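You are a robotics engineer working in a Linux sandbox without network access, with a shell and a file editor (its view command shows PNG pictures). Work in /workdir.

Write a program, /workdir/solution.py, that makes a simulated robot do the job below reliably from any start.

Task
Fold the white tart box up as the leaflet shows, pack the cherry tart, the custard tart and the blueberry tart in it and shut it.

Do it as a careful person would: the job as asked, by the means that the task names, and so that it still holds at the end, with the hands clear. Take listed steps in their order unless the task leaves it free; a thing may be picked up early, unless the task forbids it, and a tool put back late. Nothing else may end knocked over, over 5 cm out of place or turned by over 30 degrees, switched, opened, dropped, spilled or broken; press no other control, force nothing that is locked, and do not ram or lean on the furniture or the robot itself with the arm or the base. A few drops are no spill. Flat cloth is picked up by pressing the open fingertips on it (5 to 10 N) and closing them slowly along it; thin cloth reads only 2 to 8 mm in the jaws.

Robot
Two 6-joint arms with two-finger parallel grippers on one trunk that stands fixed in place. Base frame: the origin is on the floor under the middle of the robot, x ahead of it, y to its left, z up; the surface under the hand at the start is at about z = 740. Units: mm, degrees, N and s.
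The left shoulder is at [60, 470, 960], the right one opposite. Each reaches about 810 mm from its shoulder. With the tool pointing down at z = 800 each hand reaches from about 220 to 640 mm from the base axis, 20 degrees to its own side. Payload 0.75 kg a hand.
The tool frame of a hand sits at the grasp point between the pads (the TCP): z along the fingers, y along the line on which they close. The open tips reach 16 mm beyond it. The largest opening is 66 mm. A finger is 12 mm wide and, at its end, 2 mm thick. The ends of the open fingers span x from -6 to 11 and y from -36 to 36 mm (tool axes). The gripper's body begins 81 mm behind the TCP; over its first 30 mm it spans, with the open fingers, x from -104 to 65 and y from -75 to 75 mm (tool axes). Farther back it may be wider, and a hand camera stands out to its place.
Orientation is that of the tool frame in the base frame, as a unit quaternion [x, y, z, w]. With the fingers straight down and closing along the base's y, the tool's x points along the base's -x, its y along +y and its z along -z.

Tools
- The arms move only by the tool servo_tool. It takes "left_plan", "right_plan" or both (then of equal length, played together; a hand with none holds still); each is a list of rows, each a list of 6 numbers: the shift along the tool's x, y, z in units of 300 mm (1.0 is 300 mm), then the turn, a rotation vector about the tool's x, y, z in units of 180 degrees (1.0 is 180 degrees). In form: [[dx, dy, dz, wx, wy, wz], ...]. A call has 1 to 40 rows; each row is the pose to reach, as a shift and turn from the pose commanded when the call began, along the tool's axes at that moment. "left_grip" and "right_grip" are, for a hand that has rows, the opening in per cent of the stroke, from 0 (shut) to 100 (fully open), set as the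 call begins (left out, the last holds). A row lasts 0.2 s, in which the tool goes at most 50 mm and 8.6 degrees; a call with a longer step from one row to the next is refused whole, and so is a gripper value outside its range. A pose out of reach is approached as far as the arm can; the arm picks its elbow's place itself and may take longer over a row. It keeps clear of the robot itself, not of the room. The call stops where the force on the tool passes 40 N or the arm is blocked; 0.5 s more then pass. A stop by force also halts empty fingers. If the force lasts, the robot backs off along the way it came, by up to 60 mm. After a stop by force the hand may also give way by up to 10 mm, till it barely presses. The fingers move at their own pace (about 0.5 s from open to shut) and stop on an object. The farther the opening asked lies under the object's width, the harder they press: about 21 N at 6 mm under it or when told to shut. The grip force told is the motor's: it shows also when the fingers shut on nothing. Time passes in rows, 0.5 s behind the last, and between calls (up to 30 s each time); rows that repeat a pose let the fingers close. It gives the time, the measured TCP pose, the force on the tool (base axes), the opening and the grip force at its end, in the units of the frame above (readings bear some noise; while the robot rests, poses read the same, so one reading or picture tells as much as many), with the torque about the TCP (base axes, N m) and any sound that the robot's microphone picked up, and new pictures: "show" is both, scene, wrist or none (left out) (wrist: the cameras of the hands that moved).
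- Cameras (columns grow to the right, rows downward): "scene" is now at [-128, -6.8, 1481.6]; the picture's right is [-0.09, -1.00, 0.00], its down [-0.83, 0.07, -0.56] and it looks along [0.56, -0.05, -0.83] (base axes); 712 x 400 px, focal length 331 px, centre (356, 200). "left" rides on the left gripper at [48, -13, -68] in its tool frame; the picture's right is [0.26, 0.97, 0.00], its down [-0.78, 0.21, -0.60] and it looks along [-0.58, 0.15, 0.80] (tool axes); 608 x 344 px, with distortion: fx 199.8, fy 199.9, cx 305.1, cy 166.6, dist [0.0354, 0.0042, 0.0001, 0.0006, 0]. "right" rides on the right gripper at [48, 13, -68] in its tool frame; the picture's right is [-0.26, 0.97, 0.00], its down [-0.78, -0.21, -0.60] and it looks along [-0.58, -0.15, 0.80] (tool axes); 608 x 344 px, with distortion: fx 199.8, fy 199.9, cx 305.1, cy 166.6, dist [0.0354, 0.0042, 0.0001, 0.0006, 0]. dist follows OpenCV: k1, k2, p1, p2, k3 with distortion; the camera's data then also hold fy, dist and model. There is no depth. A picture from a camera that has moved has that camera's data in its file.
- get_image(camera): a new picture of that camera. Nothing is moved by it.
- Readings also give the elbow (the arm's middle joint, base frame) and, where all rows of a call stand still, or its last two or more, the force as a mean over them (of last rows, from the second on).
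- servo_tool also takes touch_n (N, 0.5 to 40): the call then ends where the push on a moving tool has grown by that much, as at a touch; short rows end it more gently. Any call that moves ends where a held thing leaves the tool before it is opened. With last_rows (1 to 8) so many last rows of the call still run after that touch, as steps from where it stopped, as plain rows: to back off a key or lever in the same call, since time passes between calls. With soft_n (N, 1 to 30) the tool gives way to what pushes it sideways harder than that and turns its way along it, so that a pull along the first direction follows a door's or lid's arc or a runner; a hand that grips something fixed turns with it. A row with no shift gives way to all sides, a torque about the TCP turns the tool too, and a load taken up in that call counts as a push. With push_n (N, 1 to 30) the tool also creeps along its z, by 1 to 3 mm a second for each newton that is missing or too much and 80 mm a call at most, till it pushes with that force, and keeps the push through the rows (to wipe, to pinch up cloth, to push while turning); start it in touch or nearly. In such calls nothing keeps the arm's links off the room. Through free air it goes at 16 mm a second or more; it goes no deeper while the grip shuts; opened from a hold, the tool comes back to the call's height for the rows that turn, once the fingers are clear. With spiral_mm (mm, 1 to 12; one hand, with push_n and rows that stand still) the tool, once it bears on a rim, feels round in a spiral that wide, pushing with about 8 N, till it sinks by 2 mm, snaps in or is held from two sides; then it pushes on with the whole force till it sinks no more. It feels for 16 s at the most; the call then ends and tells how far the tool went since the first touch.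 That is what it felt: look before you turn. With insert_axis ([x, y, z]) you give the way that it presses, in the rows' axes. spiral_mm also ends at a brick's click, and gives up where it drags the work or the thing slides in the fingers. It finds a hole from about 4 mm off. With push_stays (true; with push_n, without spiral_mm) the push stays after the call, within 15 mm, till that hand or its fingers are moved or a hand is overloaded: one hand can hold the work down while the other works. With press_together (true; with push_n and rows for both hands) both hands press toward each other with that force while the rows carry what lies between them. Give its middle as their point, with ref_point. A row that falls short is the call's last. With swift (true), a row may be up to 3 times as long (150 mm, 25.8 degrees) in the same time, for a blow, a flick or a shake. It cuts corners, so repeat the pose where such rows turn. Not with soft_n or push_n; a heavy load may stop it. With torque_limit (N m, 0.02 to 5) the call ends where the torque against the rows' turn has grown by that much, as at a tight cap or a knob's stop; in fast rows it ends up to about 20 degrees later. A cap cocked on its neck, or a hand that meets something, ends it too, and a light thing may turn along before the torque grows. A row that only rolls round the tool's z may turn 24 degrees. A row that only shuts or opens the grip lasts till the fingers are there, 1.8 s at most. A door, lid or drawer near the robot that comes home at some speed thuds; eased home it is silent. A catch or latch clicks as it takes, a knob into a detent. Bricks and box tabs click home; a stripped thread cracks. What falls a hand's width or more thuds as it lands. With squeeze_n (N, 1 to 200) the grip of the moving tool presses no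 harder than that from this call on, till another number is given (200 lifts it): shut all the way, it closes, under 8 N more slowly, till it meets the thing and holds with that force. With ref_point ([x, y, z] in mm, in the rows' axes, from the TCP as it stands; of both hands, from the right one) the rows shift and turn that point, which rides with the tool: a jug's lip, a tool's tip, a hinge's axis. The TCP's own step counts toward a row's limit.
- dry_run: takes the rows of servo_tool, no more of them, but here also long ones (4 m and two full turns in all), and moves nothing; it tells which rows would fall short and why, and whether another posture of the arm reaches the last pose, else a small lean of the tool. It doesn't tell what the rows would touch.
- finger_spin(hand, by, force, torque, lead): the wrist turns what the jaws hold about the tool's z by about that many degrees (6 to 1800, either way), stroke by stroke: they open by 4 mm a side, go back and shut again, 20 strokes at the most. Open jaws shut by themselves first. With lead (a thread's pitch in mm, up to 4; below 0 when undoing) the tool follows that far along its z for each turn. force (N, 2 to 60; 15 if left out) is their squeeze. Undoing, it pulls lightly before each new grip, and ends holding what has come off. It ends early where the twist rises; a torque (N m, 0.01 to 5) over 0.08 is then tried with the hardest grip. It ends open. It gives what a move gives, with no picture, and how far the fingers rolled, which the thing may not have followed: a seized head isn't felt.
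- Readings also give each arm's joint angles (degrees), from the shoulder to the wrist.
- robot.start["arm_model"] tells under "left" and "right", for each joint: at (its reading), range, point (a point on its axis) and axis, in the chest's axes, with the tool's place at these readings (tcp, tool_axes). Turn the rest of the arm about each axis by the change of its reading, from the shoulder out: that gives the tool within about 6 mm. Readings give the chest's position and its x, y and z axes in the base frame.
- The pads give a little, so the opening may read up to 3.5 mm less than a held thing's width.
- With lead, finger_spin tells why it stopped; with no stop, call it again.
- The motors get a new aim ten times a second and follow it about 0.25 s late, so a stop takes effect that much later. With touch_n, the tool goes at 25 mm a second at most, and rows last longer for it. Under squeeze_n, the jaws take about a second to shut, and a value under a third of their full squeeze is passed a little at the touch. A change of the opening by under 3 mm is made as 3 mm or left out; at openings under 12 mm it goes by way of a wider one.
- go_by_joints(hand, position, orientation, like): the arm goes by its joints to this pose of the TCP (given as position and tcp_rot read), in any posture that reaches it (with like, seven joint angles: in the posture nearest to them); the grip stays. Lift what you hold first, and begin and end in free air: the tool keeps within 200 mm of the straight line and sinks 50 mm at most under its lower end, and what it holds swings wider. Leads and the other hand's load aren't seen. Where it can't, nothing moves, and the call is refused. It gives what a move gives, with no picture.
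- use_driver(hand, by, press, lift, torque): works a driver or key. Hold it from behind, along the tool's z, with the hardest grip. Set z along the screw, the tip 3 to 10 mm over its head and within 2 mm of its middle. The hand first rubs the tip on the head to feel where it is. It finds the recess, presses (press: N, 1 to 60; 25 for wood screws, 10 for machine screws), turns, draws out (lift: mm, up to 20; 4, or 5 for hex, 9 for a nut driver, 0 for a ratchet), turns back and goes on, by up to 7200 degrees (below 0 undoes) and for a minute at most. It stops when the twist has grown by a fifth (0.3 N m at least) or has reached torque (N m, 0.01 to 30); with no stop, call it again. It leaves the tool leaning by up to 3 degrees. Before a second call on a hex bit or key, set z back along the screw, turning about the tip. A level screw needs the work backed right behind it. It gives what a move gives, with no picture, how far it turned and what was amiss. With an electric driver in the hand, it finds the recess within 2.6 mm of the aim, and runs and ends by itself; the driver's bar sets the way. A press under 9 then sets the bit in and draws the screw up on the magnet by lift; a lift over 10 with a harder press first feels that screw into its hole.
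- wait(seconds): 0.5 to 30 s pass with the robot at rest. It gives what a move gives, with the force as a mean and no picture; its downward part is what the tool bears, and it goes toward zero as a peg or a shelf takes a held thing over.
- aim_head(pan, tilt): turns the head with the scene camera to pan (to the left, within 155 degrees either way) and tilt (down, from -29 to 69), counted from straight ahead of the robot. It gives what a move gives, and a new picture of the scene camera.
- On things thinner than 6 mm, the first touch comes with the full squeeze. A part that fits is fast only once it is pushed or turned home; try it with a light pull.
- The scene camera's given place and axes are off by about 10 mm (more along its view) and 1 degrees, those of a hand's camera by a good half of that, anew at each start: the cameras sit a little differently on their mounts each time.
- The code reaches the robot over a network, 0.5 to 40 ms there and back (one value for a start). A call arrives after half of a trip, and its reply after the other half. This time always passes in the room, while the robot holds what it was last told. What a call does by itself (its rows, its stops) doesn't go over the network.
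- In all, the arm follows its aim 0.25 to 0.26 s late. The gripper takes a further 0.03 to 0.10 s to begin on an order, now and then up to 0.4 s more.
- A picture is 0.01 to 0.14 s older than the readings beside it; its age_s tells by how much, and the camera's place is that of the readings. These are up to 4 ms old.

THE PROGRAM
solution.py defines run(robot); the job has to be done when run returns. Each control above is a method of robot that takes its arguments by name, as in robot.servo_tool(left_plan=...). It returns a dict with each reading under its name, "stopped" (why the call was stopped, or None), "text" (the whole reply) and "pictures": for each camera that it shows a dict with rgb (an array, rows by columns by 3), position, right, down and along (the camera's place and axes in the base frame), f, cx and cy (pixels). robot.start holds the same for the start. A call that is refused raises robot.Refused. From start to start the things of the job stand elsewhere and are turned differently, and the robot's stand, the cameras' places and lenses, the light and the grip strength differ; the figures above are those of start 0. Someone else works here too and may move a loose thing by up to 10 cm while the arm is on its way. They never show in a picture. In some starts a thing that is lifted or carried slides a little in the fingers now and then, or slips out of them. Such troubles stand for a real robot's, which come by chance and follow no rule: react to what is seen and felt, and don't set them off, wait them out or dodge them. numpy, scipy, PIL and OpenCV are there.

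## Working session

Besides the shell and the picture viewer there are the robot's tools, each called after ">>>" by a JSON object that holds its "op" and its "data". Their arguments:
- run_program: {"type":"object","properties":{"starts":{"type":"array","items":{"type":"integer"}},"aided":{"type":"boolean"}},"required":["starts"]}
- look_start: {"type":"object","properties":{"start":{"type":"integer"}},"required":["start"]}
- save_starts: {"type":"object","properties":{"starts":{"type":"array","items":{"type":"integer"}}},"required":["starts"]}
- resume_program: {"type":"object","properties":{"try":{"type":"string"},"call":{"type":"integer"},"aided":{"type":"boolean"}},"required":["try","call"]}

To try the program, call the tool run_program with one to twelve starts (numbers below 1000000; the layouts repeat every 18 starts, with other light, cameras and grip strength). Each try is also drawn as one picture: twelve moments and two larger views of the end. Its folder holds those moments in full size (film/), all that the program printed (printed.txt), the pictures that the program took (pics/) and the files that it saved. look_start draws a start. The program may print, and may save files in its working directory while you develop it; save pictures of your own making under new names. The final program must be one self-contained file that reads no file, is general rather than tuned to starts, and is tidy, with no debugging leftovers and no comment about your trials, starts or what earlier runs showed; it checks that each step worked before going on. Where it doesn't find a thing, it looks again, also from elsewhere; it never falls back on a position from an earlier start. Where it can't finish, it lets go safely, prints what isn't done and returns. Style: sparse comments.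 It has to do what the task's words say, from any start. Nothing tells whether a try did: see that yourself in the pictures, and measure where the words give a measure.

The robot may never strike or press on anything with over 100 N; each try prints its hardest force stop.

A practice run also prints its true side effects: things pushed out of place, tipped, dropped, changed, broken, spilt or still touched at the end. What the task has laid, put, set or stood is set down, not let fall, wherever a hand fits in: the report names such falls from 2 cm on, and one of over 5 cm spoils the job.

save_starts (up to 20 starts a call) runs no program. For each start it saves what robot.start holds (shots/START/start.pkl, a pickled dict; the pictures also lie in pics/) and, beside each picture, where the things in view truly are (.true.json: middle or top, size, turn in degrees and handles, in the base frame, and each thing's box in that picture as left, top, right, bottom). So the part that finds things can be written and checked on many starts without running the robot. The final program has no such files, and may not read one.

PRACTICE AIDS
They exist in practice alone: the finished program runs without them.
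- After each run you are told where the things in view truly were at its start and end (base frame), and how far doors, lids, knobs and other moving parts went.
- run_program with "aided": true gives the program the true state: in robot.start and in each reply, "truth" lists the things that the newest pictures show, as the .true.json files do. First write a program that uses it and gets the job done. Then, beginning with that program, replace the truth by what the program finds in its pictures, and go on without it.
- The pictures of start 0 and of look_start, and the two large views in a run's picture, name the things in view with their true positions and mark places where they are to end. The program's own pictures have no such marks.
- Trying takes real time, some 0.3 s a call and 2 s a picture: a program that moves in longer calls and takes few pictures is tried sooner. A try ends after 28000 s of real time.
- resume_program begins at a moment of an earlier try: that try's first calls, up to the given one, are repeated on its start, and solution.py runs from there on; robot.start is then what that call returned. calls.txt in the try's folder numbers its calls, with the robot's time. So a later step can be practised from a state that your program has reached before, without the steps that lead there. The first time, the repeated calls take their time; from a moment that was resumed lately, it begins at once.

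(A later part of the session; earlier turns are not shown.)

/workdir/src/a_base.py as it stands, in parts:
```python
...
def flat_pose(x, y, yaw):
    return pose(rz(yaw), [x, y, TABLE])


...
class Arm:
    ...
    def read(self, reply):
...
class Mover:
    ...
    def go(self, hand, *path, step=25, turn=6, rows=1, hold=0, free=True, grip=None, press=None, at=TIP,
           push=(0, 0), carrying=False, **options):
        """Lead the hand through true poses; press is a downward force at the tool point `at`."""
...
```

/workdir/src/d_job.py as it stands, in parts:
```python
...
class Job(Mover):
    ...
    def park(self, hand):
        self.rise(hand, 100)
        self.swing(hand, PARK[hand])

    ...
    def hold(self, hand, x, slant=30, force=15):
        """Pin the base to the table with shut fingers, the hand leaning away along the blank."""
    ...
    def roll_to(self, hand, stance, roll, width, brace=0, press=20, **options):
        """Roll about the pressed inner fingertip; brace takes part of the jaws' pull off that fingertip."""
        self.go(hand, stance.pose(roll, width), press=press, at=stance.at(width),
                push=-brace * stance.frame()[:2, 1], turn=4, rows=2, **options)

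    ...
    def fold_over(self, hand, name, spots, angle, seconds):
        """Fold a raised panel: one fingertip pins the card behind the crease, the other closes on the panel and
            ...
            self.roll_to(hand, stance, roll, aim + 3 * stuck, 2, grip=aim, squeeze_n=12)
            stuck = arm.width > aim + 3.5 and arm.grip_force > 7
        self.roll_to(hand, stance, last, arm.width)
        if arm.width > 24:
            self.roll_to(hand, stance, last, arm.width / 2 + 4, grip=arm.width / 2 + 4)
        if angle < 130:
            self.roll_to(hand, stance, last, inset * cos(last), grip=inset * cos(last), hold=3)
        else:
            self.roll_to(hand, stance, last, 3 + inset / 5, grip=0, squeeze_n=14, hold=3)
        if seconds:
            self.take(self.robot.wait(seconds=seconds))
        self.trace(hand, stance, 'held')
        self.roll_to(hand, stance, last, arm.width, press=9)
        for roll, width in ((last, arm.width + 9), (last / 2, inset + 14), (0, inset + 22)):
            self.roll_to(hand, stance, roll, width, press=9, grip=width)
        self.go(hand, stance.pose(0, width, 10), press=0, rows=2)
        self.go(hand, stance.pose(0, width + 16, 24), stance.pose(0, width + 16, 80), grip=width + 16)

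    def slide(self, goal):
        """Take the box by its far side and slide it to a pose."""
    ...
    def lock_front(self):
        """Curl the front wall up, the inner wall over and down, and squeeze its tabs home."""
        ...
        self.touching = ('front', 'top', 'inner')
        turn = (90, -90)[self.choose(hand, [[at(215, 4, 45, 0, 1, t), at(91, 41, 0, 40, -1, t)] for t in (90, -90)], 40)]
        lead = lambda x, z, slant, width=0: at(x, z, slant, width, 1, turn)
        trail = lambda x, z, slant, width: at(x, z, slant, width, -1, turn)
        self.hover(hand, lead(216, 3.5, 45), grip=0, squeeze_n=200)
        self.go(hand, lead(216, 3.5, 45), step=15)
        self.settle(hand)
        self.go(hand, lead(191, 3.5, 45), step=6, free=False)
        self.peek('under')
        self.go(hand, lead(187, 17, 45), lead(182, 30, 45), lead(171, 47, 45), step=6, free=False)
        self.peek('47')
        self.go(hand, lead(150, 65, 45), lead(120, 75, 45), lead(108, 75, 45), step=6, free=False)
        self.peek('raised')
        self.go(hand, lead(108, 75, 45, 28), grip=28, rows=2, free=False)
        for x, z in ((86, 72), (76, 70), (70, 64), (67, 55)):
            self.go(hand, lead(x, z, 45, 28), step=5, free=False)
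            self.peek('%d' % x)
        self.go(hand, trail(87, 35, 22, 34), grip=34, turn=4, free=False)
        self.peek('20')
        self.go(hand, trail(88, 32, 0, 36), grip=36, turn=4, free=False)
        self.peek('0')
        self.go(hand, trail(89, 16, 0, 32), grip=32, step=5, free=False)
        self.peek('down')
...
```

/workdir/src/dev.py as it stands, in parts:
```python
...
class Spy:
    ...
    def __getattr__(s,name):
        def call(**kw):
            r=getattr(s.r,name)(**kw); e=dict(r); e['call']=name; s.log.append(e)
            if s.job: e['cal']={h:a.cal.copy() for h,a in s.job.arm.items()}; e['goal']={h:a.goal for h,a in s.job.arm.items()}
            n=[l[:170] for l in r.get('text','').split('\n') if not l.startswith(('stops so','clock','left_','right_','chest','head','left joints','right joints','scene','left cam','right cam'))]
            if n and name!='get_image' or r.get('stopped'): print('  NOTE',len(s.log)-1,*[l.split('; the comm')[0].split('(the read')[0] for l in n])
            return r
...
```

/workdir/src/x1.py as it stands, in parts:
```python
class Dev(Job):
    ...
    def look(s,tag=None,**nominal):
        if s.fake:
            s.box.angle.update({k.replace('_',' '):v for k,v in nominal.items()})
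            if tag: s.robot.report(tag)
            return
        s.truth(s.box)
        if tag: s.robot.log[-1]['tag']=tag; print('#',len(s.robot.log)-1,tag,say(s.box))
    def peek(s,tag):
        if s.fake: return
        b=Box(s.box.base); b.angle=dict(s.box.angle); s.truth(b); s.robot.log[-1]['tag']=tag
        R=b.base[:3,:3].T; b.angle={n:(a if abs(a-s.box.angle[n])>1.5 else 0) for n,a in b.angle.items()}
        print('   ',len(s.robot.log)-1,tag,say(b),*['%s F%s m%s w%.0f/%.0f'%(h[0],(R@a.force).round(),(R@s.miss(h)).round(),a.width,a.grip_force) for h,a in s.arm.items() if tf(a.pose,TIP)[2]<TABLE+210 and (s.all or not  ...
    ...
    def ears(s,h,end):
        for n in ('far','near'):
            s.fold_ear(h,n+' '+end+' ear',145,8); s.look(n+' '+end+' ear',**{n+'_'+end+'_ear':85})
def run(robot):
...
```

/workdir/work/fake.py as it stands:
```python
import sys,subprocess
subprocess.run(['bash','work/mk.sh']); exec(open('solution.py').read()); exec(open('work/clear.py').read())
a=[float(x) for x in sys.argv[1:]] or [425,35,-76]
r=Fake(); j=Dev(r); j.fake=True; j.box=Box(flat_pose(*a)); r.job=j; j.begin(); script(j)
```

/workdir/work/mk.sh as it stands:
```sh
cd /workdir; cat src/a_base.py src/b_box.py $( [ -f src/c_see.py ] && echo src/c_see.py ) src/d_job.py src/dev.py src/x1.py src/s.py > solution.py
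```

```bash
cd /workdir; cat > src/s.py <<'E'
def script(s):
    if s.fake: s.box.angle.update({'near side':81,'far side':84,'near wing':93,'far wing':95,'flap':60,'inner':18})
    s.park('right')
    s.fold_over('left','near side',(65,45,25),152,5); s.look('near')
    s.fold_over('left','far side',(-65,-45),152,5); s.look('far')
    G=flat_pose(395,-25,-76); s.slide(G)
    if s.fake: s.box.base=G
    s.look('slid')
    s.hold('left',-50); s.look('held')
    s.ears('right','front')
    s.lock_front(); s.look('locked')
E
python3 - <<'E'
s=open('src/x1.py').read()
s=s.replace("145,8); s.look","135,4); s.look")
open('src/x1.py','w').write(s)
E
python3 work/fake.py
```

```text
near                   t= 32 joint 9 l J2 | table 6 l rail | box 2 l finger+1/near back ear
far                    t= 64 joint 7 l J2 | table 13 l rail
slid                   t= 73 joint 9 l J2 | box 11 l finger+1/far back ear
held                   t= 81 
far front ear          t=106 joint 6 r J2 | hands 26 cam
near front ear         t=131 hands 26 lump
locked                 t=160 hands 32 rail | table 17 r rail | box 8 r finger+1/far front ear
```

>>> {"op": "resume_program", "data": {"try": "037_start8", "call": 336, "aided": true}}

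```text
start 8: the program ran to its end; ended at 626 s after 119 calls; force stops 1, the hardest at 40 N; side effects: tart box is still touched; tart box inner is still touched; picture: runs/042_start8/film.png
truly, at the start (base frame, mm): white tart box middle [397.0, 5.0, 741.0], turned -4.0 degrees; cherry tart middle [278.0, -252.0, 751.0], turned 103.0 degrees; white tart box inside top [397.0, 6.0, 743.0], turned -4.0 degrees; custard tart middle [487.0, -296.0, 751.0], turned 114.0 degrees; blueberry tart middle [589.0, -265.0, 751.0], turned 117.0 degrees; white tart box left side middle [286.0, 12.0, 741.0], turned to -0.0 degrees (shut 90.0, open 0.0); white tart box left back ear middle [294.0, 127.0, 741.0], turned to 0.0 degrees (shut 90.0, open 0.0); white tart box left front ear middle [279.0, -103.0, 741.0], turned to -0.0 degrees (shut 90.0, open 0.0); white tart box back wall middle [404.0, 120.0, 741.0], turned to -0.0 degrees (shut 90.0, open 0.0); white tart box inner wall middle [385.0, -170.0, 741.0], turned to -0.0 degrees (shut 90.0, open 0.0); white tart box front wall middle [389.0, -111.0, 741.0], turned to -0.0 degrees (shut 90.0, open 0.0); white tart box wall top middle [387.0, -141.0, 741.0], turned to -0.0 degrees (shut 90.0, open 0.0); white tart box left lid wing middle [312.0, 240.0, 741.0], turned to 0.0 degrees (shut 90.0, open 0.0); white tart box right side middle [507.0, -3.0, 741.0], turned to -0.0 degrees (shut 90.0, open 0.0); white tart box lid middle [411.0, 230.0, 741.0], turned to 0.0 degrees (shut 90.0, open 0.0); white tart box right back ear middle [514.0, 112.0, 741.0], turned to 0.0 degrees (shut 90.0, open 0.0)
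truly, at the end (base frame, mm): white tart box middle [397.0, -28.0, 741.0], turned 14.0 degrees; cherry tart middle [278.0, -252.0, 751.0], turned 103.0 degrees; white tart box inside top [397.0, -26.0, 743.0], turned 14.0 degrees; custard tart middle [488.0, -296.0, 751.0], turned 114.0 degrees; blueberry tart middle [589.0, -265.0, 751.0], turned 117.0 degrees; white tart box wall top middle [417.0, -109.0, 797.0], turned to 41.4 degrees (shut 90.0, open 0.0); white tart box inner wall middle [410.0, -82.0, 800.0], turned to 44.5 degrees (shut 90.0, open 0.0); white tart box front wall middle [418.0, -113.0, 768.0], turned to 92.8 degrees (shut 90.0, open 0.0); white tart box back wall middle [370.0, 85.0, 742.0], turned to 0.1 degrees (shut 90.0, open 0.0); white tart box left front ear middle [356.0, -116.0, 772.0], turned to 107.7 degrees (shut 90.0, open 0.0); white tart box left back ear middle [280.0, 62.0, 767.0], turned to -9.5 degrees (shut 90.0, open 0.0); white tart box left side middle [311.0, -48.0, 768.0], turned to 80.8 degrees (shut 90.0, open 0.0); white tart box right back ear middle [461.0, 106.0, 767.0], turned to -10.6 degrees (shut 90.0, open 0.0); white tart box right side middle [483.0, -7.0, 768.0], turned to 81.1 degrees (shut 90.0, open 0.0); white tart box lid middle [344.0, 192.0, 742.0], turned to -0.1 degrees (shut 90.0, open 0.0); white tart box left lid wing middle [267.0, 177.0, 762.0], turned to 93.3 degrees (shut 90.0, open 0.0)
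truly, parts that move: white tart box left side turns from 90 (shut) to 0 (open) degrees: -0 at the start, -0 to 146.3 on the way, 80.8 at the end; white tart box left back ear turns from 90 (shut) to 0 (open) degrees: 0 at the start, -27.9 to 0.1 on the way, -9.5 at the end; white tart box left front ear turns from 90 (shut) to 0 (open) degrees: -0 at the start, -27.9 to 133.2 on the way, 107.7 at the end; white tart box back wall turns from 90 (shut) to 0 (open) degrees: -0 at the start, -0 to 0.6 on the way, 0.1 at the end; white tart box inner wall turns from 90 (shut) to 0 (open) degrees: -0 at the start, -0 to 44.9 on the way, 44.5 at the end; white tart box front wall turns from 90 (shut) to 0 (open) degrees: -0 at the start, -0 to 93.3 on the way, 92.8 at the end; white tart box wall top turns from 90 (shut) to 0 (open) degrees: -0 at the start, -0 to 41.4 on the way, 41.4 at the end; white tart box left lid wing turns from 90 (shut) to 0 (open) degrees: 0 at the start, 0 to 93.4 on the way, 93.3 at the end
# 3 begin (421.5 30.0 -76.8) top=1 inn=18 fla=59 ns=81 nw=93 fs=84 fw=95 ffe=-4
    23 held out [-18.2  10.5] in [-26.4   1.3] roll 48.2 w12.3 f13 Fz28 dy1.5 ang 146
# 30 near (420.1 32.8 -77.4) top=1 inn=18 fla=59 ns=86 nw=93 nfe=-10 nbe=-10 fs=84 fw=95 ffe=-4 fbe=-4
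    47 held out [-15.5  10.2] in [-23.9   0.8] roll 48.1 w12.6 f12 Fz29 dy0.1 ang 147
# 54 far (418.6 34.1 -77.7) top=1 inn=18 fla=59 ns=86 nw=93 nfe=-10 nbe=-10 fs=87 fw=95 ffe=-11 fbe=-11
# 65 slid (395.6 -26.5 -76.5) top=1 inn=18 fla=59 ns=86 nw=93 nfe=-10 nbe=-10 fs=87 fw=95 ffe=-11 fbe=-11
# 73 held (395.5 -26.7 -76.5) top=1 inn=18 fla=59 ns=86 nw=93 nfe=-10 nbe=-10 fs=87 fw=95 ffe=-11 fbe=-11
    78 gripped (396.0 -27.1 -76.5) ffe=-9 r F[ 1. -2.  1.] m[ 0. -2. -4.] w2/21
    80 far front ear (395.1 -28.3 -77.2) ffe=135 r F[ 3. -5. -1.] m[ 3. -1. -4.] w2/20
# 85 far front ear (395.6 -28.3 -77.2) top=1 inn=17 fla=59 ns=86 nw=93 nfe=-10 nbe=-10 fs=86 fw=95 ffe=78 fbe=-11
    90 gripped (395.6 -28.4 -77.2) nfe=-12 r F[ 0. -1.  1.] m[ 1. -1. -2.] w2/12
    92 near front ear (395.1 -29.2 -77.2) ns=81 nfe=133 r F[-6.  4. -4.] m[-4. -0.  1.] w2/20
# 97 near front ear (394.7 -29.7 -77.2) top=1 inn=17 fla=59 ns=83 nw=93 nfe=76 nbe=-10 fs=86 fw=95 ffe=78 fbe=-11
    102 under (394.7 -29.7 -77.2)  r F[ 1. -2.  2.] m[ 4.  2. -0.] w0/24
    104 47 (394.7 -29.7 -77.2) fro=16 top=8 inn=29 r F[ 0.  4. -4.] m[ 4.  1. -0.] w0/24
    106 raised (394.7 -29.7 -77.2) fro=62 top=7 inn=28 ns=79 nfe=82 fs=82 ffe=84 r F[ 3. -3.  1.] m[ 7.  3. -1.] w0/24
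    109 86 (394.7 -29.7 -77.2) fro=84 top=5 inn=25 ns=79 nfe=88 fs=81 ffe=88 r F[ 2. -2.  2.] m[ 6.  3. -1.] w28/0
    111 76 (394.7 -29.7 -77.2) fro=91 top=6 inn=25 ns=79 nfe=91 fs=81 ffe=91 r F[ 3. -4.  3.] m[6. 3. 0.] w28/0
    113 70 (395.0 -29.6 -77.1) fro=93 top=13 inn=34 ns=79 nfe=105 fs=81 ffe=108 r F[ 4. -6.  9.] m[6. 4. 4.] w28/1
    115 67 (395.0 -29.6 -77.1) fro=93 top=39 inn=37 ns=79 nfe=107 fs=81 ffe=112 r F[ 4. -4.  8.] m[3. 4. 6.] w28/2
    117 20 (395.0 -29.0 -77.0) fro=93 top=41 inn=39 ns=80 nfe=107 fs=81 ffe=113 r F[ 11. -12.  20.] m[ 8.  7. 12.] w33/0
  NOTE 118 stopped in row 6 (right hand): the force on the tool passed its limit at 40 N 
FAILED the right hand was stopped (stopped in row 6 (right hand): the force on the tool passed its limit at 40 N (the readings are from after the stop); the commanded pose is now the measured one)
```

```bash
cd /workdir; head -14 runs/042_start8/printed.txt | cut -c1-220
```

```text
# 3 begin (421.5 30.0 -76.8) top=1 inn=18 fla=59 ns=81 nw=93 fs=84 fw=95 ffe=-4
    23 held out [-18.2  10.5] in [-26.4   1.3] roll 48.2 w12.3 f13 Fz28 dy1.5 ang 146
# 30 near (420.1 32.8 -77.4) top=1 inn=18 fla=59 ns=86 nw=93 nfe=-10 nbe=-10 fs=84 fw=95 ffe=-4 fbe=-4
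    47 held out [-15.5  10.2] in [-23.9   0.8] roll 48.1 w12.6 f12 Fz29 dy0.1 ang 147
# 54 far (418.6 34.1 -77.7) top=1 inn=18 fla=59 ns=86 nw=93 nfe=-10 nbe=-10 fs=87 fw=95 ffe=-11 fbe=-11
# 65 slid (395.6 -26.5 -76.5) top=1 inn=18 fla=59 ns=86 nw=93 nfe=-10 nbe=-10 fs=87 fw=95 ffe=-11 fbe=-11
# 73 held (395.5 -26.7 -76.5) top=1 inn=18 fla=59 ns=86 nw=93 nfe=-10 nbe=-10 fs=87 fw=95 ffe=-11 fbe=-11
    78 gripped (396.0 -27.1 -76.5) ffe=-9 r F[ 1. -2.  1.] m[ 0. -2. -4.] w2/21
    80 far front ear (395.1 -28.3 -77.2) ffe=135 r F[ 3. -5. -1.] m[ 3. -1. -4.] w2/20
# 85 far front ear (395.6 -28.3 -77.2) top=1 inn=17 fla=59 ns=86 nw=93 nfe=-10 nbe=-10 fs=86 fw=95 ffe=78 fbe=-11
    90 gripped (395.6 -28.4 -77.2) nfe=-12 r F[ 0. -1.  1.] m[ 1. -1. -2.] w2/12
    92 near front ear (395.1 -29.2 -77.2) ns=81 nfe=133 r F[-6.  4. -4.] m[-4. -0.  1.] w2/20
# 97 near front ear (394.7 -29.7 -77.2) top=1 inn=17 fla=59 ns=83 nw=93 nfe=76 nbe=-10 fs=86 fw=95 ffe=78 fbe=-11
    102 under (394.7 -29.7 -77.2)  r F[ 1. -2.  2.] m[ 4.  2. -0.] w0/24
```

```bash
cd /workdir; python3 - <<'E'
s=open('src/d_job.py').read()
old=s[s.index("        for x, z in ((86, 72)"):]
new='''        for x, z in ((86, 72), (76, 70), (70, 64), (67, 56), (78, 56), (78, 50)):
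            self.go(hand, lead(x, z, 45, 28), step=5, free=False)
            self.peek('%d' % x)
        self.go(hand, trail(95, 33, 22, 34), grip=34, turn=4, free=False)
        self.peek('20')
        self.go(hand, trail(94, 32, 0, 38), grip=38, turn=4, free=False)
        self.peek('0')
        self.go(hand, trail(93, 28, 0, 28), grip=28, step=5, free=False)
        self.peek('28')
        self.go(hand, trail(92, 16, 0, 28), step=5, free=False)
        self.peek('down')
        for width in (21, 15):
            self.go(hand, trail(91, 16, 0, width), grip=width, rows=3, free=False, squeeze_n=20)
            self.peek('w%d' % width)
        self.go(hand, trail(91, 16, 0, 9), grip=0, rows=3, hold=3, free=False, squeeze_n=200)
        self.peek('shut')
        self.go(hand, trail(95, 18, 0, 20), grip=20, rows=3, free=False)
        self.peek('open')
        self.go(hand, trail(95, 90, 0, 20), free=False)
'''
s=s.replace(old,new)
open('src/d_job.py','w').write(s)
E
cat > src/s.py <<'E'
def script(s):
    a=s.arm['left']; s.go('left',a.goal,press=15,rows=3)
    s.lock_front(); s.look('locked')
E
bash work/mk.sh
```

```text
(no output)
```

>>> {"op": "resume_program", "data": {"try": "042_start8", "call": 433, "aided": true}}

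```text
start 8: the program ran to its end; ended at 633 s after 33 calls; force stops 1, the hardest at 40 N; side effects: tart box is still touched; tart box inner is still touched; picture: runs/043_start8/film.png
truly, at the start (base frame, mm): white tart box middle [397.0, 5.0, 741.0], turned -4.0 degrees; cherry tart middle [278.0, -252.0, 751.0], turned 103.0 degrees; white tart box inside top [397.0, 6.0, 743.0], turned -4.0 degrees; custard tart middle [487.0, -296.0, 751.0], turned 114.0 degrees; blueberry tart middle [589.0, -265.0, 751.0], turned 117.0 degrees; white tart box left side middle [286.0, 12.0, 741.0], turned to -0.0 degrees (shut 90.0, open 0.0); white tart box left back ear middle [294.0, 127.0, 741.0], turned to 0.0 degrees (shut 90.0, open 0.0); white tart box left front ear middle [279.0, -103.0, 741.0], turned to -0.0 degrees (shut 90.0, open 0.0); white tart box back wall middle [404.0, 120.0, 741.0], turned to -0.0 degrees (shut 90.0, open 0.0); white tart box inner wall middle [385.0, -170.0, 741.0], turned to -0.0 degrees (shut 90.0, open 0.0); white tart box front wall middle [389.0, -111.0, 741.0], turned to -0.0 degrees (shut 90.0, open 0.0); white tart box wall top middle [387.0, -141.0, 741.0], turned to -0.0 degrees (shut 90.0, open 0.0); white tart box left lid wing middle [312.0, 240.0, 741.0], turned to 0.0 degrees (shut 90.0, open 0.0); white tart box right side middle [507.0, -3.0, 741.0], turned to -0.0 degrees (shut 90.0, open 0.0); white tart box lid middle [411.0, 230.0, 741.0], turned to 0.0 degrees (shut 90.0, open 0.0); white tart box right back ear middle [514.0, 112.0, 741.0], turned to 0.0 degrees (shut 90.0, open 0.0)
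truly, at the end (base frame, mm): white tart box middle [395.0, -28.0, 741.0], turned 13.0 degrees; cherry tart middle [278.0, -252.0, 751.0], turned 103.0 degrees; white tart box inside top [395.0, -27.0, 743.0], turned 13.0 degrees; custard tart middle [490.0, -296.0, 751.0], turned 114.0 degrees; blueberry tart middle [589.0, -265.0, 751.0], turned 117.0 degrees; white tart box wall top middle [415.0, -112.0, 797.0], turned to 35.5 degrees (shut 90.0, open 0.0); white tart box inner wall middle [409.0, -85.0, 797.0], turned to 60.4 degrees (shut 90.0, open 0.0); white tart box front wall middle [416.0, -114.0, 768.0], turned to 91.2 degrees (shut 90.0, open 0.0); white tart box back wall middle [369.0, 84.0, 741.0], turned to 0.0 degrees (shut 90.0, open 0.0); white tart box left back ear middle [279.0, 62.0, 767.0], turned to -9.5 degrees (shut 90.0, open 0.0); white tart box left side middle [310.0, -48.0, 768.0], turned to 81.2 degrees (shut 90.0, open 0.0); white tart box right back ear middle [460.0, 105.0, 767.0], turned to -10.6 degrees (shut 90.0, open 0.0); white tart box right side middle [481.0, -8.0, 768.0], turned to 81.4 degrees (shut 90.0, open 0.0); white tart box lid middle [343.0, 192.0, 741.0], turned to -0.0 degrees (shut 90.0, open 0.0); white tart box left lid wing middle [266.0, 177.0, 762.0], turned to 93.3 degrees (shut 90.0, open 0.0); white tart box right lid wing middle [418.0, 213.0, 762.0], turned to 94.6 degrees (shut 90.0, open 0.0)
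truly, parts that move: white tart box left side turns from 90 (shut) to 0 (open) degrees: -0 at the start, -0 to 146.3 on the way, 81.2 at the end; white tart box left back ear turns from 90 (shut) to 0 (open) degrees: 0 at the start, -27.9 to 0.1 on the way, -9.5 at the end; white tart box left front ear turns from 90 (shut) to 0 (open) degrees: -0 at the start, -27.9 to 133.2 on the way, 95.7 at the end; white tart box back wall turns from 90 (shut) to 0 (open) degrees: -0 at the start, -0 to 0.6 on the way, 0 at the end; white tart box inner wall turns from 90 (shut) to 0 (open) degrees: -0 at the start, -0 to 61.2 on the way, 60.4 at the end; white tart box front wall turns from 90 (shut) to 0 (open) degrees: -0 at the start, -0 to 94.2 on the way, 91.2 at the end; white tart box wall top turns from 90 (shut) to 0 (open) degrees: -0 at the start, -0 to 40.2 on the way, 35.5 at the end; white tart box left lid wing turns from 90 (shut) to 0 (open) degrees: 0 at the start, 0 to 93.4 on the way, 93.3 at the end
# 3 begin (394.7 -29.7 -77.2) top=1 inn=17 ns=83 nw=93 nfe=76 nbe=-10 fs=86 ffe=78 fbe=-11
    12 under (394.7 -29.7 -77.2)  r F[ 2. -1. -0.] m[4. 1. 0.] w0/25
    14 47 (394.7 -29.6 -77.2) fro=14 top=8 inn=30 r F[ 1.  6. -3.] m[ 5.  0. -3.] w0/24
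    16 raised (394.7 -29.4 -77.2) fro=65 top=7 inn=27 ns=79 nfe=83 fs=81 ffe=84 r F[ 3. -3.  1.] m[ 5.  2. -4.] w0/25
    19 86 (394.7 -29.4 -77.2) fro=84 top=5 inn=24 ns=79 nfe=88 fs=81 ffe=88 r F[ 3. -2.  0.] m[ 6.  1. -3.] w28/0
    21 76 (394.6 -29.4 -77.2) fro=91 top=7 inn=25 ns=79 nfe=94 fs=81 ffe=95 r F[ 4. -5.  5.] m[ 6.  2. -1.] w28/0
    23 70 (394.7 -29.2 -77.2) fro=94 top=14 inn=34 ns=79 nfe=109 fs=81 ffe=117 r F[ 6. -7.  8.] m[6. 2. 2.] w28/1
    25 67 (394.7 -29.2 -77.2) fro=94 top=40 inn=35 ns=79 nfe=114 fs=80 ffe=122 r F[ 4. -5.  9.] m[3. 3. 4.] w28/1
    27 78 (394.7 -29.2 -77.2) fro=91 top=33 inn=30 ns=79 nfe=96 fs=81 ffe=95 r F[0. 2. 5.] m[-3.  3.  7.] w29/2
    29 78 (394.7 -29.2 -77.2) fro=92 top=37 inn=37 ns=80 nfe=97 fs=81 ffe=99 r F[ 4. -7. 17.] m[-4.  3. 11.] w29/4
    31 20 (395.0 -28.9 -77.0) fro=92 top=35 inn=57 ns=80 nfe=96 fs=81 ffe=98 r F[ 10. -10.  22.] m[ 4.  8. 12.] w34/0
  NOTE 32 stopped in row 6 (right hand): the force on the tool passed its limit at 40 N 
FAILED the right hand was stopped (stopped in row 6 (right hand): the force on the tool passed its limit at 40 N (the readings are from after the stop); the commanded pose is now the measured one)
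```

```bash
cd /workdir; python3 - <<'E'
s=open('src/d_job.py').read()
s=s.replace('''            self.roll_to(hand, stance, last, 3 + inset / 5, grip=0, squeeze_n=14, hold=3)
''','''            self.roll_to(hand, stance, last, 3 + inset / 5, grip=0, squeeze_n=200 if 'side' in name else 14, hold=3)
''')
open('src/d_job.py','w').write(s)
s=open('src/x1.py').read()
s=s.replace("135,4); s.look","150,4); s.look")
open('src/x1.py','w').write(s)
E
cat > src/s.py <<'E'
def script(s):
    if s.fake: s.box.angle.update({'near side':81,'far side':84,'near wing':93,'far wing':95,'flap':60,'inner':18})
    s.park('right')
    s.fold_over('left','near side',(65,45,25),154,5); s.look('near')
    s.fold_over('left','far side',(-65,-45),154,5); s.look('far')
    G=flat_pose(395,-25,-76); s.slide(G)
    if s.fake: s.box.base=G
    s.look('slid')
    s.hold('left',-50); s.look('held')
    s.ears('right','front')
    s.lock_front(); s.look('locked')
E
bash work/mk.sh
```

```text
(no output)
```

>>> {"op": "resume_program", "data": {"try": "037_start8", "call": 336, "aided": true}}

```text
start 8: the program ran to its end; ended at 646 s after 143 calls; force stops 0; side effects: tart box is still touched; picture: runs/044_start8/film.png
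truly, at the start (base frame, mm): white tart box middle [397.0, 5.0, 741.0], turned -4.0 degrees; cherry tart middle [278.0, -252.0, 751.0], turned 103.0 degrees; white tart box inside top [397.0, 6.0, 743.0], turned -4.0 degrees; custard tart middle [487.0, -296.0, 751.0], turned 114.0 degrees; blueberry tart middle [589.0, -265.0, 751.0], turned 117.0 degrees; white tart box left side middle [286.0, 12.0, 741.0], turned to -0.0 degrees (shut 90.0, open 0.0); white tart box left back ear middle [294.0, 127.0, 741.0], turned to 0.0 degrees (shut 90.0, open 0.0); white tart box left front ear middle [279.0, -103.0, 741.0], turned to -0.0 degrees (shut 90.0, open 0.0); white tart box back wall middle [404.0, 120.0, 741.0], turned to -0.0 degrees (shut 90.0, open 0.0); white tart box inner wall middle [385.0, -170.0, 741.0], turned to -0.0 degrees (shut 90.0, open 0.0); white tart box front wall middle [389.0, -111.0, 741.0], turned to -0.0 degrees (shut 90.0, open 0.0); white tart box wall top middle [387.0, -141.0, 741.0], turned to -0.0 degrees (shut 90.0, open 0.0); white tart box left lid wing middle [312.0, 240.0, 741.0], turned to 0.0 degrees (shut 90.0, open 0.0); white tart box right side middle [507.0, -3.0, 741.0], turned to -0.0 degrees (shut 90.0, open 0.0); white tart box lid middle [411.0, 230.0, 741.0], turned to 0.0 degrees (shut 90.0, open 0.0); white tart box right back ear middle [514.0, 112.0, 741.0], turned to 0.0 degrees (shut 90.0, open 0.0)
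truly, at the end (base frame, mm): white tart box middle [396.0, -23.0, 741.0], turned 14.0 degrees; cherry tart middle [278.0, -252.0, 751.0], turned 103.0 degrees; white tart box inside top [395.0, -22.0, 743.0], turned 14.0 degrees; custard tart middle [485.0, -289.0, 751.0], turned 114.0 degrees; blueberry tart middle [589.0, -265.0, 751.0], turned 117.0 degrees; white tart box inner wall middle [420.0, -119.0, 805.0], turned to 36.2 degrees (shut 90.0, open 0.0); white tart box back wall middle [367.0, 89.0, 742.0], turned to 0.1 degrees (shut 90.0, open 0.0); white tart box wall top middle [425.0, -141.0, 786.0], turned to 56.1 degrees (shut 90.0, open 0.0); white tart box front wall middle [421.0, -126.0, 762.0], turned to 51.4 degrees (shut 90.0, open 0.0); white tart box left side middle [314.0, -44.0, 768.0], turned to 90.0 degrees (shut 90.0, open 0.0); white tart box right side middle [477.0, -3.0, 768.0], turned to 90.0 degrees (shut 90.0, open 0.0); white tart box right front ear middle [470.0, -94.0, 768.0], turned to 87.3 degrees (shut 90.0, open 0.0); white tart box left front ear middle [364.0, -121.0, 768.0], turned to 87.3 degrees (shut 90.0, open 0.0); white tart box left back ear middle [271.0, 59.0, 768.0], turned to -34.3 degrees (shut 90.0, open 0.0); white tart box right back ear middle [468.0, 107.0, 768.0], turned to -37.2 degrees (shut 90.0, open 0.0); white tart box lid middle [341.0, 196.0, 742.0], turned to -0.1 degrees (shut 90.0, open 0.0)
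truly, parts that move: white tart box left side turns from 90 (shut) to 0 (open) degrees: -0 at the start, -0 to 157.3 on the way, 90 at the end; white tart box left back ear turns from 90 (shut) to 0 (open) degrees: 0 at the start, -66.6 to 0.1 on the way, -34.3 at the end; white tart box left front ear turns from 90 (shut) to 0 (open) degrees: -0 at the start, -66.6 to 147.7 on the way, 87.3 at the end; white tart box back wall turns from 90 (shut) to 0 (open) degrees: -0 at the start, -0.3 to 0.1 on the way, 0.1 at the end; white tart box inner wall turns from 90 (shut) to 0 (open) degrees: -0 at the start, -0 to 68.5 on the way, 36.2 at the end; white tart box front wall turns from 90 (shut) to 0 (open) degrees: -0 at the start, -0 to 90.6 on the way, 51.4 at the end; white tart box wall top turns from 90 (shut) to 0 (open) degrees: -0 at the start, -0 to 97.6 on the way, 56.1 at the end; white tart box left lid wing turns from 90 (shut) to 0 (open) degrees: 0 at the start, 0 to 93.4 on the way, 93.3 at the end
=86 ffe=149 r F[ 5. -6.  1.] m[ 1. -0. -1.] w2/19
# 83 far front ear (396.6 -22.7 -76.2) top=1 inn=18 fla=59 ns=93 nw=93 nfe=-36 nbe=-36 fs=87 fw=95 ffe=86 fbe=-37
    89 gripped (396.7 -22.7 -76.2)  r F[-1.  0. -1.] m[-1.  1.  1.] w2/18
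    91 near front ear (396.4 -23.8 -76.1) ns=82 nfe=148 r F[-2.  0. -6.] m[-2. -1.  2.] w2/19
# 96 near front ear (395.7 -24.3 -75.9) top=1 inn=18 fla=59 ns=85 nw=93 nfe=85 nbe=-34 fs=87 fw=95 ffe=86 fbe=-37
    104 under (395.9 -24.3 -76.0)  r F[ 2.  2. -1.] m[ 3.  0. -1.] w0/24
    106 47 (396.3 -24.3 -75.9) fro=15 top=8 inn=30 r F[ 1.  3. -4.] m[ 4.  1. -2.] w0/25
    108 raised (396.3 -24.3 -75.9) fro=63 top=7 inn=28 r F[ 2. -2.  1.] m[ 7.  3. -1.] w0/24
    111 86 (396.3 -24.3 -75.9) fro=84 top=5 inn=25 nfe=89 ffe=89 r F[ 3. -2.  3.] m[ 6.  2. -0.] w28/0
    113 76 (396.3 -24.3 -75.9) fro=90 top=7 inn=26 nfe=90 ffe=90 r F[ 4. -5.  6.] m[6. 2. 1.] w28/0
    115 70 (396.3 -24.3 -75.9) fro=90 top=20 inn=37 nfe=91 ffe=91 r F[ 6. -8.  8.] m[6. 3. 3.] w28/1
    117 67 (396.3 -23.9 -75.8) fro=91 top=49 inn=37 nfe=93 ffe=92 r F[ 4. -6.  8.] m[3. 3. 3.] w28/1
    119 78 (396.3 -23.9 -75.8) fro=88 top=41 inn=30 nfe=89 ffe=89 r F[-2.  2.  2.] m[-3.  3.  8.] w28/2
    121 78 (396.3 -23.9 -75.8) fro=85 top=58 inn=35 nfe=89 ffe=89 r F[-0. -2.  8.] m[-3.  3.  8.] w29/4
    123 20 (396.4 -23.9 -75.9) fro=91 top=70 inn=36 ns=87 nfe=95 ffe=94 r F[ 2. -2.  6.] m[2. 6. 6.] w34/1
    125 0 (396.4 -23.9 -75.9) fro=90 top=90 inn=36 ns=89 nfe=93 fs=89 ffe=93 r F[ 1. -2.  3.] m[-2.  2.  2.] w38/0
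  NOTE 126 stopped in row 2 (right hand): the held thing left the tool
    129 28 (396.4 -24.1 -76.0) fro=90 top=98 inn=43 ns=90 nfe=90 fs=90 ffe=90 r F[-2.  3.  6.] m[-3.  2.  3.] w27/1
    131 down (396.4 -23.9 -75.9) fro=90 top=98 inn=46 ns=90 nfe=90 fs=90 ffe=90 r F[ 3. -4.  7.] m[-3.  3. 12.] w28/3
  NOTE 132 stopped in row 3 (right hand): the held thing left the tool
    135 w21 (396.7 -23.2 -75.5) fro=89 top=96 inn=63 ns=90 nfe=90 fs=90 ffe=90 r F[ 1.  2. -2.] m[-1.  5. 11.] w18/23
    137 w15 (396.7 -23.2 -75.5) fro=89 top=96 inn=64 ns=90 nfe=90 fs=90 ffe=90 r F[-3.  5. -0.] m[-3.  5. 11.] w18/19
    139 shut (396.2 -23.4 -75.7) fro=89 top=93 inn=68 ns=90 nfe=90 fs=90 ffe=90 r F[-4.  5. -0.] m[-6.  4. 11.] w17/32
    141 open (396.2 -23.4 -75.7) fro=89 top=94 inn=64 ns=90 nfe=90 fs=90 ffe=90 r F[-0.  0. -5.] m[-5.  3. 11.] w19/4
# 143 locked (395.6 -23.3 -76.0) fro=51 top=56 inn=36 fla=59 ns=90 nw=93 nfe=87 nbe=-34 fs=90 fw=95 ffe=87 fbe=-37
```

```bash
cd /workdir; head -14 runs/044_start8/printed.txt | cut -c1-220
```

```text
# 3 begin (421.5 30.0 -76.8) top=1 inn=18 fla=59 ns=81 nw=93 fs=84 fw=95 ffe=-4
    23 held out [-22.5   8.2] in [-28.7   1.3] roll 47.8 w9.3 f32 Fz26 dy1.5 ang 157
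# 30 near (419.1 32.9 -77.4) top=1 inn=18 fla=59 ns=93 nw=93 nfe=-36 nbe=-36 fs=84 fw=95 ffe=-4 fbe=-4
    46 held out [-20.2   7.8] in [-26.4   0.9] roll 48.0 w9.3 f32 Fz30 dy-0.2 ang 158
# 53 far (418.0 33.2 -77.7) top=1 inn=18 fla=59 ns=93 nw=93 nfe=-36 nbe=-36 fs=94 fw=95 ffe=-37 fbe=-37
# 63 slid (395.7 -22.2 -76.4) top=1 inn=18 fla=59 ns=93 nw=93 nfe=-36 nbe=-36 fs=90 fw=95 ffe=-37 fbe=-37
# 68 held (395.7 -22.3 -76.4) top=1 inn=18 fla=59 ns=93 nw=93 nfe=-36 nbe=-36 fs=90 fw=95 ffe=-37 fbe=-37
    76 gripped (396.3 -22.7 -76.1)  r F[-1.  2. -1.] m[ 1. -0. -1.] w2/19
    78 far front ear (396.4 -22.7 -76.2) fs=86 ffe=149 r F[ 5. -6.  1.] m[ 1. -0. -1.] w2/19
# 83 far front ear (396.6 -22.7 -76.2) top=1 inn=18 fla=59 ns=93 nw=93 nfe=-36 nbe=-36 fs=87 fw=95 ffe=86 fbe=-37
    89 gripped (396.7 -22.7 -76.2)  r F[-1.  0. -1.] m[-1.  1.  1.] w2/18
    91 near front ear (396.4 -23.8 -76.1) ns=82 nfe=148 r F[-2.  0. -6.] m[-2. -1.  2.] w2/19
# 96 near front ear (395.7 -24.3 -75.9) top=1 inn=18 fla=59 ns=85 nw=93 nfe=85 nbe=-34 fs=87 fw=95 ffe=86 fbe=-37
    104 under (395.9 -24.3 -76.0)  r F[ 2.  2. -1.] m[ 3.  0. -1.] w0/24
```

```bash
cd /workdir; python3 - <<'E'
s=open('src/d_job.py').read()
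old=s[s.index("        self.go(hand, trail(95, 33, 22, 34)"):]
new='''        self.go(hand, trail(95, 33, 22, 38), grip=38, turn=4, free=False)
        self.peek('20')
        for x, z, width in ((94, 26, 42), (94, 19, 34), (93, 16, 26), (93, 19, 20), (93, 22, 15), (92, 25, 10)):
            self.go(hand, trail(x, z, 0, width), grip=width, turn=4, rows=3, free=False, squeeze_n=14)
            self.peek('w%d' % width)
        self.go(hand, trail(91, 25, 0, 9), grip=0, rows=3, hold=3, free=False, squeeze_n=14)
        self.peek('shut')
        self.go(hand, trail(91, 15, 0, 9), rows=3, free=False)
        self.peek('down')
        self.go(hand, trail(95, 18, 0, 20), grip=20, rows=3, free=False)
        self.peek('open')
        self.go(hand, trail(95, 90, 0, 20), free=False)
'''
s=s.replace(old,new)
open('src/d_job.py','w').write(s)
E
cat > src/s.py <<'E'
def script(s):
    a=s.arm['left']; s.go('left',a.goal,press=15,rows=3)
    s.lock_front(); s.look('locked')
E
bash work/mk.sh
```

```text
(no output)
```

>>> {"op": "resume_program", "data": {"try": "044_start8", "call": 432, "aided": true}}

```text
start 8: the program ran to its end; ended at 648 s after 51 calls; force stops 1, the hardest at 40 N; side effects: tart box is still touched; tart box front is still touched; tart box roll is still touched; tart box inner is still touched; picture: runs/045_start8/film.png
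truly, at the start (base frame, mm): white tart box middle [397.0, 5.0, 741.0], turned -4.0 degrees; cherry tart middle [278.0, -252.0, 751.0], turned 103.0 degrees; white tart box inside top [397.0, 6.0, 743.0], turned -4.0 degrees; custard tart middle [487.0, -296.0, 751.0], turned 114.0 degrees; blueberry tart middle [589.0, -265.0, 751.0], turned 117.0 degrees; white tart box left side middle [286.0, 12.0, 741.0], turned to -0.0 degrees (shut 90.0, open 0.0); white tart box left back ear middle [294.0, 127.0, 741.0], turned to 0.0 degrees (shut 90.0, open 0.0); white tart box left front ear middle [279.0, -103.0, 741.0], turned to -0.0 degrees (shut 90.0, open 0.0); white tart box back wall middle [404.0, 120.0, 741.0], turned to -0.0 degrees (shut 90.0, open 0.0); white tart box inner wall middle [385.0, -170.0, 741.0], turned to -0.0 degrees (shut 90.0, open 0.0); white tart box front wall middle [389.0, -111.0, 741.0], turned to -0.0 degrees (shut 90.0, open 0.0); white tart box wall top middle [387.0, -141.0, 741.0], turned to -0.0 degrees (shut 90.0, open 0.0); white tart box left lid wing middle [312.0, 240.0, 741.0], turned to 0.0 degrees (shut 90.0, open 0.0); white tart box right side middle [507.0, -3.0, 741.0], turned to -0.0 degrees (shut 90.0, open 0.0); white tart box lid middle [411.0, 230.0, 741.0], turned to 0.0 degrees (shut 90.0, open 0.0); white tart box right back ear middle [514.0, 112.0, 741.0], turned to 0.0 degrees (shut 90.0, open 0.0)
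truly, at the end (base frame, mm): white tart box middle [394.0, -23.0, 741.0], turned 13.0 degrees; cherry tart middle [278.0, -252.0, 751.0], turned 103.0 degrees; white tart box inside top [394.0, -22.0, 743.0], turned 13.0 degrees; custard tart middle [484.0, -289.0, 751.0], turned 115.0 degrees; blueberry tart middle [589.0, -265.0, 751.0], turned 117.0 degrees; white tart box wall top middle [413.0, -106.0, 796.0], turned to 66.1 degrees (shut 90.0, open 0.0); white tart box inner wall middle [407.0, -79.0, 790.0], turned to 39.3 degrees (shut 90.0, open 0.0); white tart box front wall middle [414.0, -110.0, 768.0], turned to 90.5 degrees (shut 90.0, open 0.0); white tart box back wall middle [368.0, 89.0, 741.0], turned to 0.0 degrees (shut 90.0, open 0.0); white tart box left side middle [312.0, -42.0, 768.0], turned to 90.0 degrees (shut 90.0, open 0.0); white tart box right side middle [476.0, -4.0, 768.0], turned to 90.0 degrees (shut 90.0, open 0.0); white tart box left back ear middle [271.0, 61.0, 768.0], turned to -34.3 degrees (shut 90.0, open 0.0); white tart box right back ear middle [468.0, 106.0, 768.0], turned to -37.2 degrees (shut 90.0, open 0.0); white tart box lid middle [343.0, 197.0, 741.0], turned to -0.0 degrees (shut 90.0, open 0.0); white tart box left lid wing middle [266.0, 183.0, 762.0], turned to 93.3 degrees (shut 90.0, open 0.0); white tart box right lid wing middle [418.0, 218.0, 762.0], turned to 94.6 degrees (shut 90.0, open 0.0)
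truly, parts that move: white tart box left side turns from 90 (shut) to 0 (open) degrees: -0 at the start, -0 to 157.3 on the way, 90 at the end; white tart box left back ear turns from 90 (shut) to 0 (open) degrees: 0 at the start, -66.6 to 0.1 on the way, -34.3 at the end; white tart box left front ear turns from 90 (shut) to 0 (open) degrees: -0 at the start, -66.6 to 147.7 on the way, 90.2 at the end; white tart box back wall turns from 90 (shut) to 0 (open) degrees: -0 at the start, -0.3 to 1.1 on the way, 0 at the end; white tart box inner wall turns from 90 (shut) to 0 (open) degrees: -0 at the start, -0 to 66.9 on the way, 39.3 at the end; white tart box front wall turns from 90 (shut) to 0 (open) degrees: -0 at the start, -0 to 90.6 on the way, 90.5 at the end; white tart box wall top turns from 90 (shut) to 0 (open) degrees: -0 at the start, -0 to 97 on the way, 66.1 at the end; white tart box left lid wing turns from 90 (shut) to 0 (open) degrees: 0 at the start, 0 to 93.4 on the way, 93.3 at the end
# 3 begin (396.0 -24.4 -76.0) top=1 inn=18 ns=85 nfe=85 nbe=-34 fs=87 fw=95 ffe=86 fbe=-37
    12 under (395.7 -24.3 -75.9)  r F[ 2.  1. -2.] m[ 3.  0. -1.] w0/25
    14 47 (395.6 -24.3 -76.0) fro=14 top=8 inn=30 r F[ 1.  4. -3.] m[ 5. -1. -3.] w0/24
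    16 raised (395.6 -24.3 -76.0) fro=63 top=7 inn=28 r F[ 3. -1.  1.] m[ 6.  3. -0.] w0/24
    19 86 (395.5 -24.1 -76.1) fro=84 top=5 inn=25 nfe=89 ffe=89 r F[ 3. -3.  1.] m[6. 4. 0.] w28/0
    21 76 (395.5 -24.1 -76.1) fro=90 top=7 inn=26 nfe=90 ffe=90 r F[ 4. -3.  4.] m[6. 4. 1.] w28/0
    23 70 (395.8 -23.9 -75.9) fro=90 top=17 inn=37 nfe=91 ffe=91 r F[ 5. -6.  7.] m[6. 4. 4.] w28/1
    25 67 (395.8 -23.9 -75.9) fro=91 top=42 inn=37 nfe=92 ffe=92 r F[ 4. -5.  8.] m[4. 5. 5.] w28/1
    27 78 (395.8 -23.9 -75.9) fro=85 top=37 inn=32 nfe=89 ffe=89 r F[-0.  4.  5.] m[0. 4. 9.] w29/2
    29 78 (395.8 -23.9 -75.9) fro=86 top=49 inn=36 nfe=89 ffe=89 r F[-0. -1.  9.] m[-3.  4. 10.] w29/3
    31 20 (395.8 -23.9 -75.9) fro=91 top=66 inn=36 nfe=94 ffe=93 r F[ 3. -3.  8.] m[4. 6. 6.] w38/0
    33 w42 (395.8 -23.9 -75.9) fro=90 top=91 inn=37 ns=89 nfe=93 fs=89 ffe=93 r F[ 2. -2.  3.] m[-3.  2.  3.] w42/1
    35 w34 (395.8 -23.9 -75.9) fro=89 top=97 inn=46 ns=90 nfe=90 fs=90 ffe=90 r F[-2.  2.  4.] m[-4. -0.  4.] w34/1
    37 w26 (395.8 -23.9 -75.9) fro=89 top=97 inn=60 ns=90 nfe=90 fs=90 ffe=90 r F[-3.  1.  4.] m[-2. -1.  2.] w25/1
    39 w20 (395.4 -24.1 -76.1) fro=89 top=96 inn=64 ns=90 nfe=90 fs=90 ffe=90 r F[-6.  6. -5.] m[-4. -1. -2.] w22/11
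    41 w15 (394.2 -25.0 -76.9) fro=89 top=96 inn=64 ns=90 nfe=90 fs=90 ffe=90 r F[-8.  7. -6.] m[-6. -4. -4.] w22/12
    43 w10 (393.1 -25.7 -77.3) fro=89 top=96 inn=65 ns=90 nfe=90 fs=90 ffe=90 r F[-9.  8. -8.] m[-7. -6. -6.] w22/12
    45 shut (392.8 -26.2 -77.3) fro=89 top=94 inn=66 ns=90 nfe=90 fs=90 ffe=90 r F[-3.  0. -7.] m[-7. -6. -4.] w21/12
    47 down (393.1 -25.9 -77.2) fro=89 top=94 inn=67 ns=90 nfe=90 fs=90 ffe=90 r F[ 1. -4. 12.] m[-7. -6.  3.] w21/12
    49 open (393.1 -25.9 -77.2) fro=89 top=94 inn=67 ns=90 nfe=90 fs=90 ffe=90 r F[ 1. -3. -6.] m[-5. -5.  1.] w21/7
  NOTE 50 stopped in row 3 (left hand): the force on the tool passed its limit at 40 N 
FAILED the right hand was stopped (stopped in row 3 (left hand): the force on the tool passed its limit at 40 N (the readings are from after the stop); the commanded pose is now the measured one)
```

```bash
cd /workdir; python3 - <<'E'
s=open('src/d_job.py').read()
old=s[s.index("        for x, z, width in ((94, 26, 42)"):]
new='''        for x, z, width in ((94, 26, 42), (94, 17, 48), (93, 9, 52), (92, 3, 50), (92, 3, 38), (92, 3, 30), (92, 3, 23), (92, 3, 16), (92, 4, 10)):
            self.go(hand, trail(x, z, 0, width), grip=width, turn=4, rows=3, free=False, squeeze_n=200)
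            self.peek('w%d' % width)
        self.go(hand, trail(91, 5, 0, 9), grip=0, rows=3, hold=3, free=False)
        self.peek('shut')
        self.go(hand, trail(95, 6, 0, 20), grip=20, rows=3, free=False)
        self.peek('open')
        self.go(hand, trail(95, 90, 0, 20), free=False)
'''
s=s.replace(old,new)
s=s.replace("""            self.go(hand, lead(x, z, 45, 28), step=5, free=False)
            self.peek('%d' % x)
""","""            self.go(hand, lead(x, z, 45, 28), step=5, free=False)
""")
s=s.replace("        self.peek('under')\n","").replace("        self.peek('47')\n","")
open('src/d_job.py','w').write(s)
s=open('src/dev.py').read()
s=s.replace("if n and name!='get_image' or r.get('stopped')","if n and name!='get_image' or r.get('stopped') or r.get('sound')")
open('src/dev.py','w').write(s)
E
bash work/mk.sh
```

```text
(no output)
```

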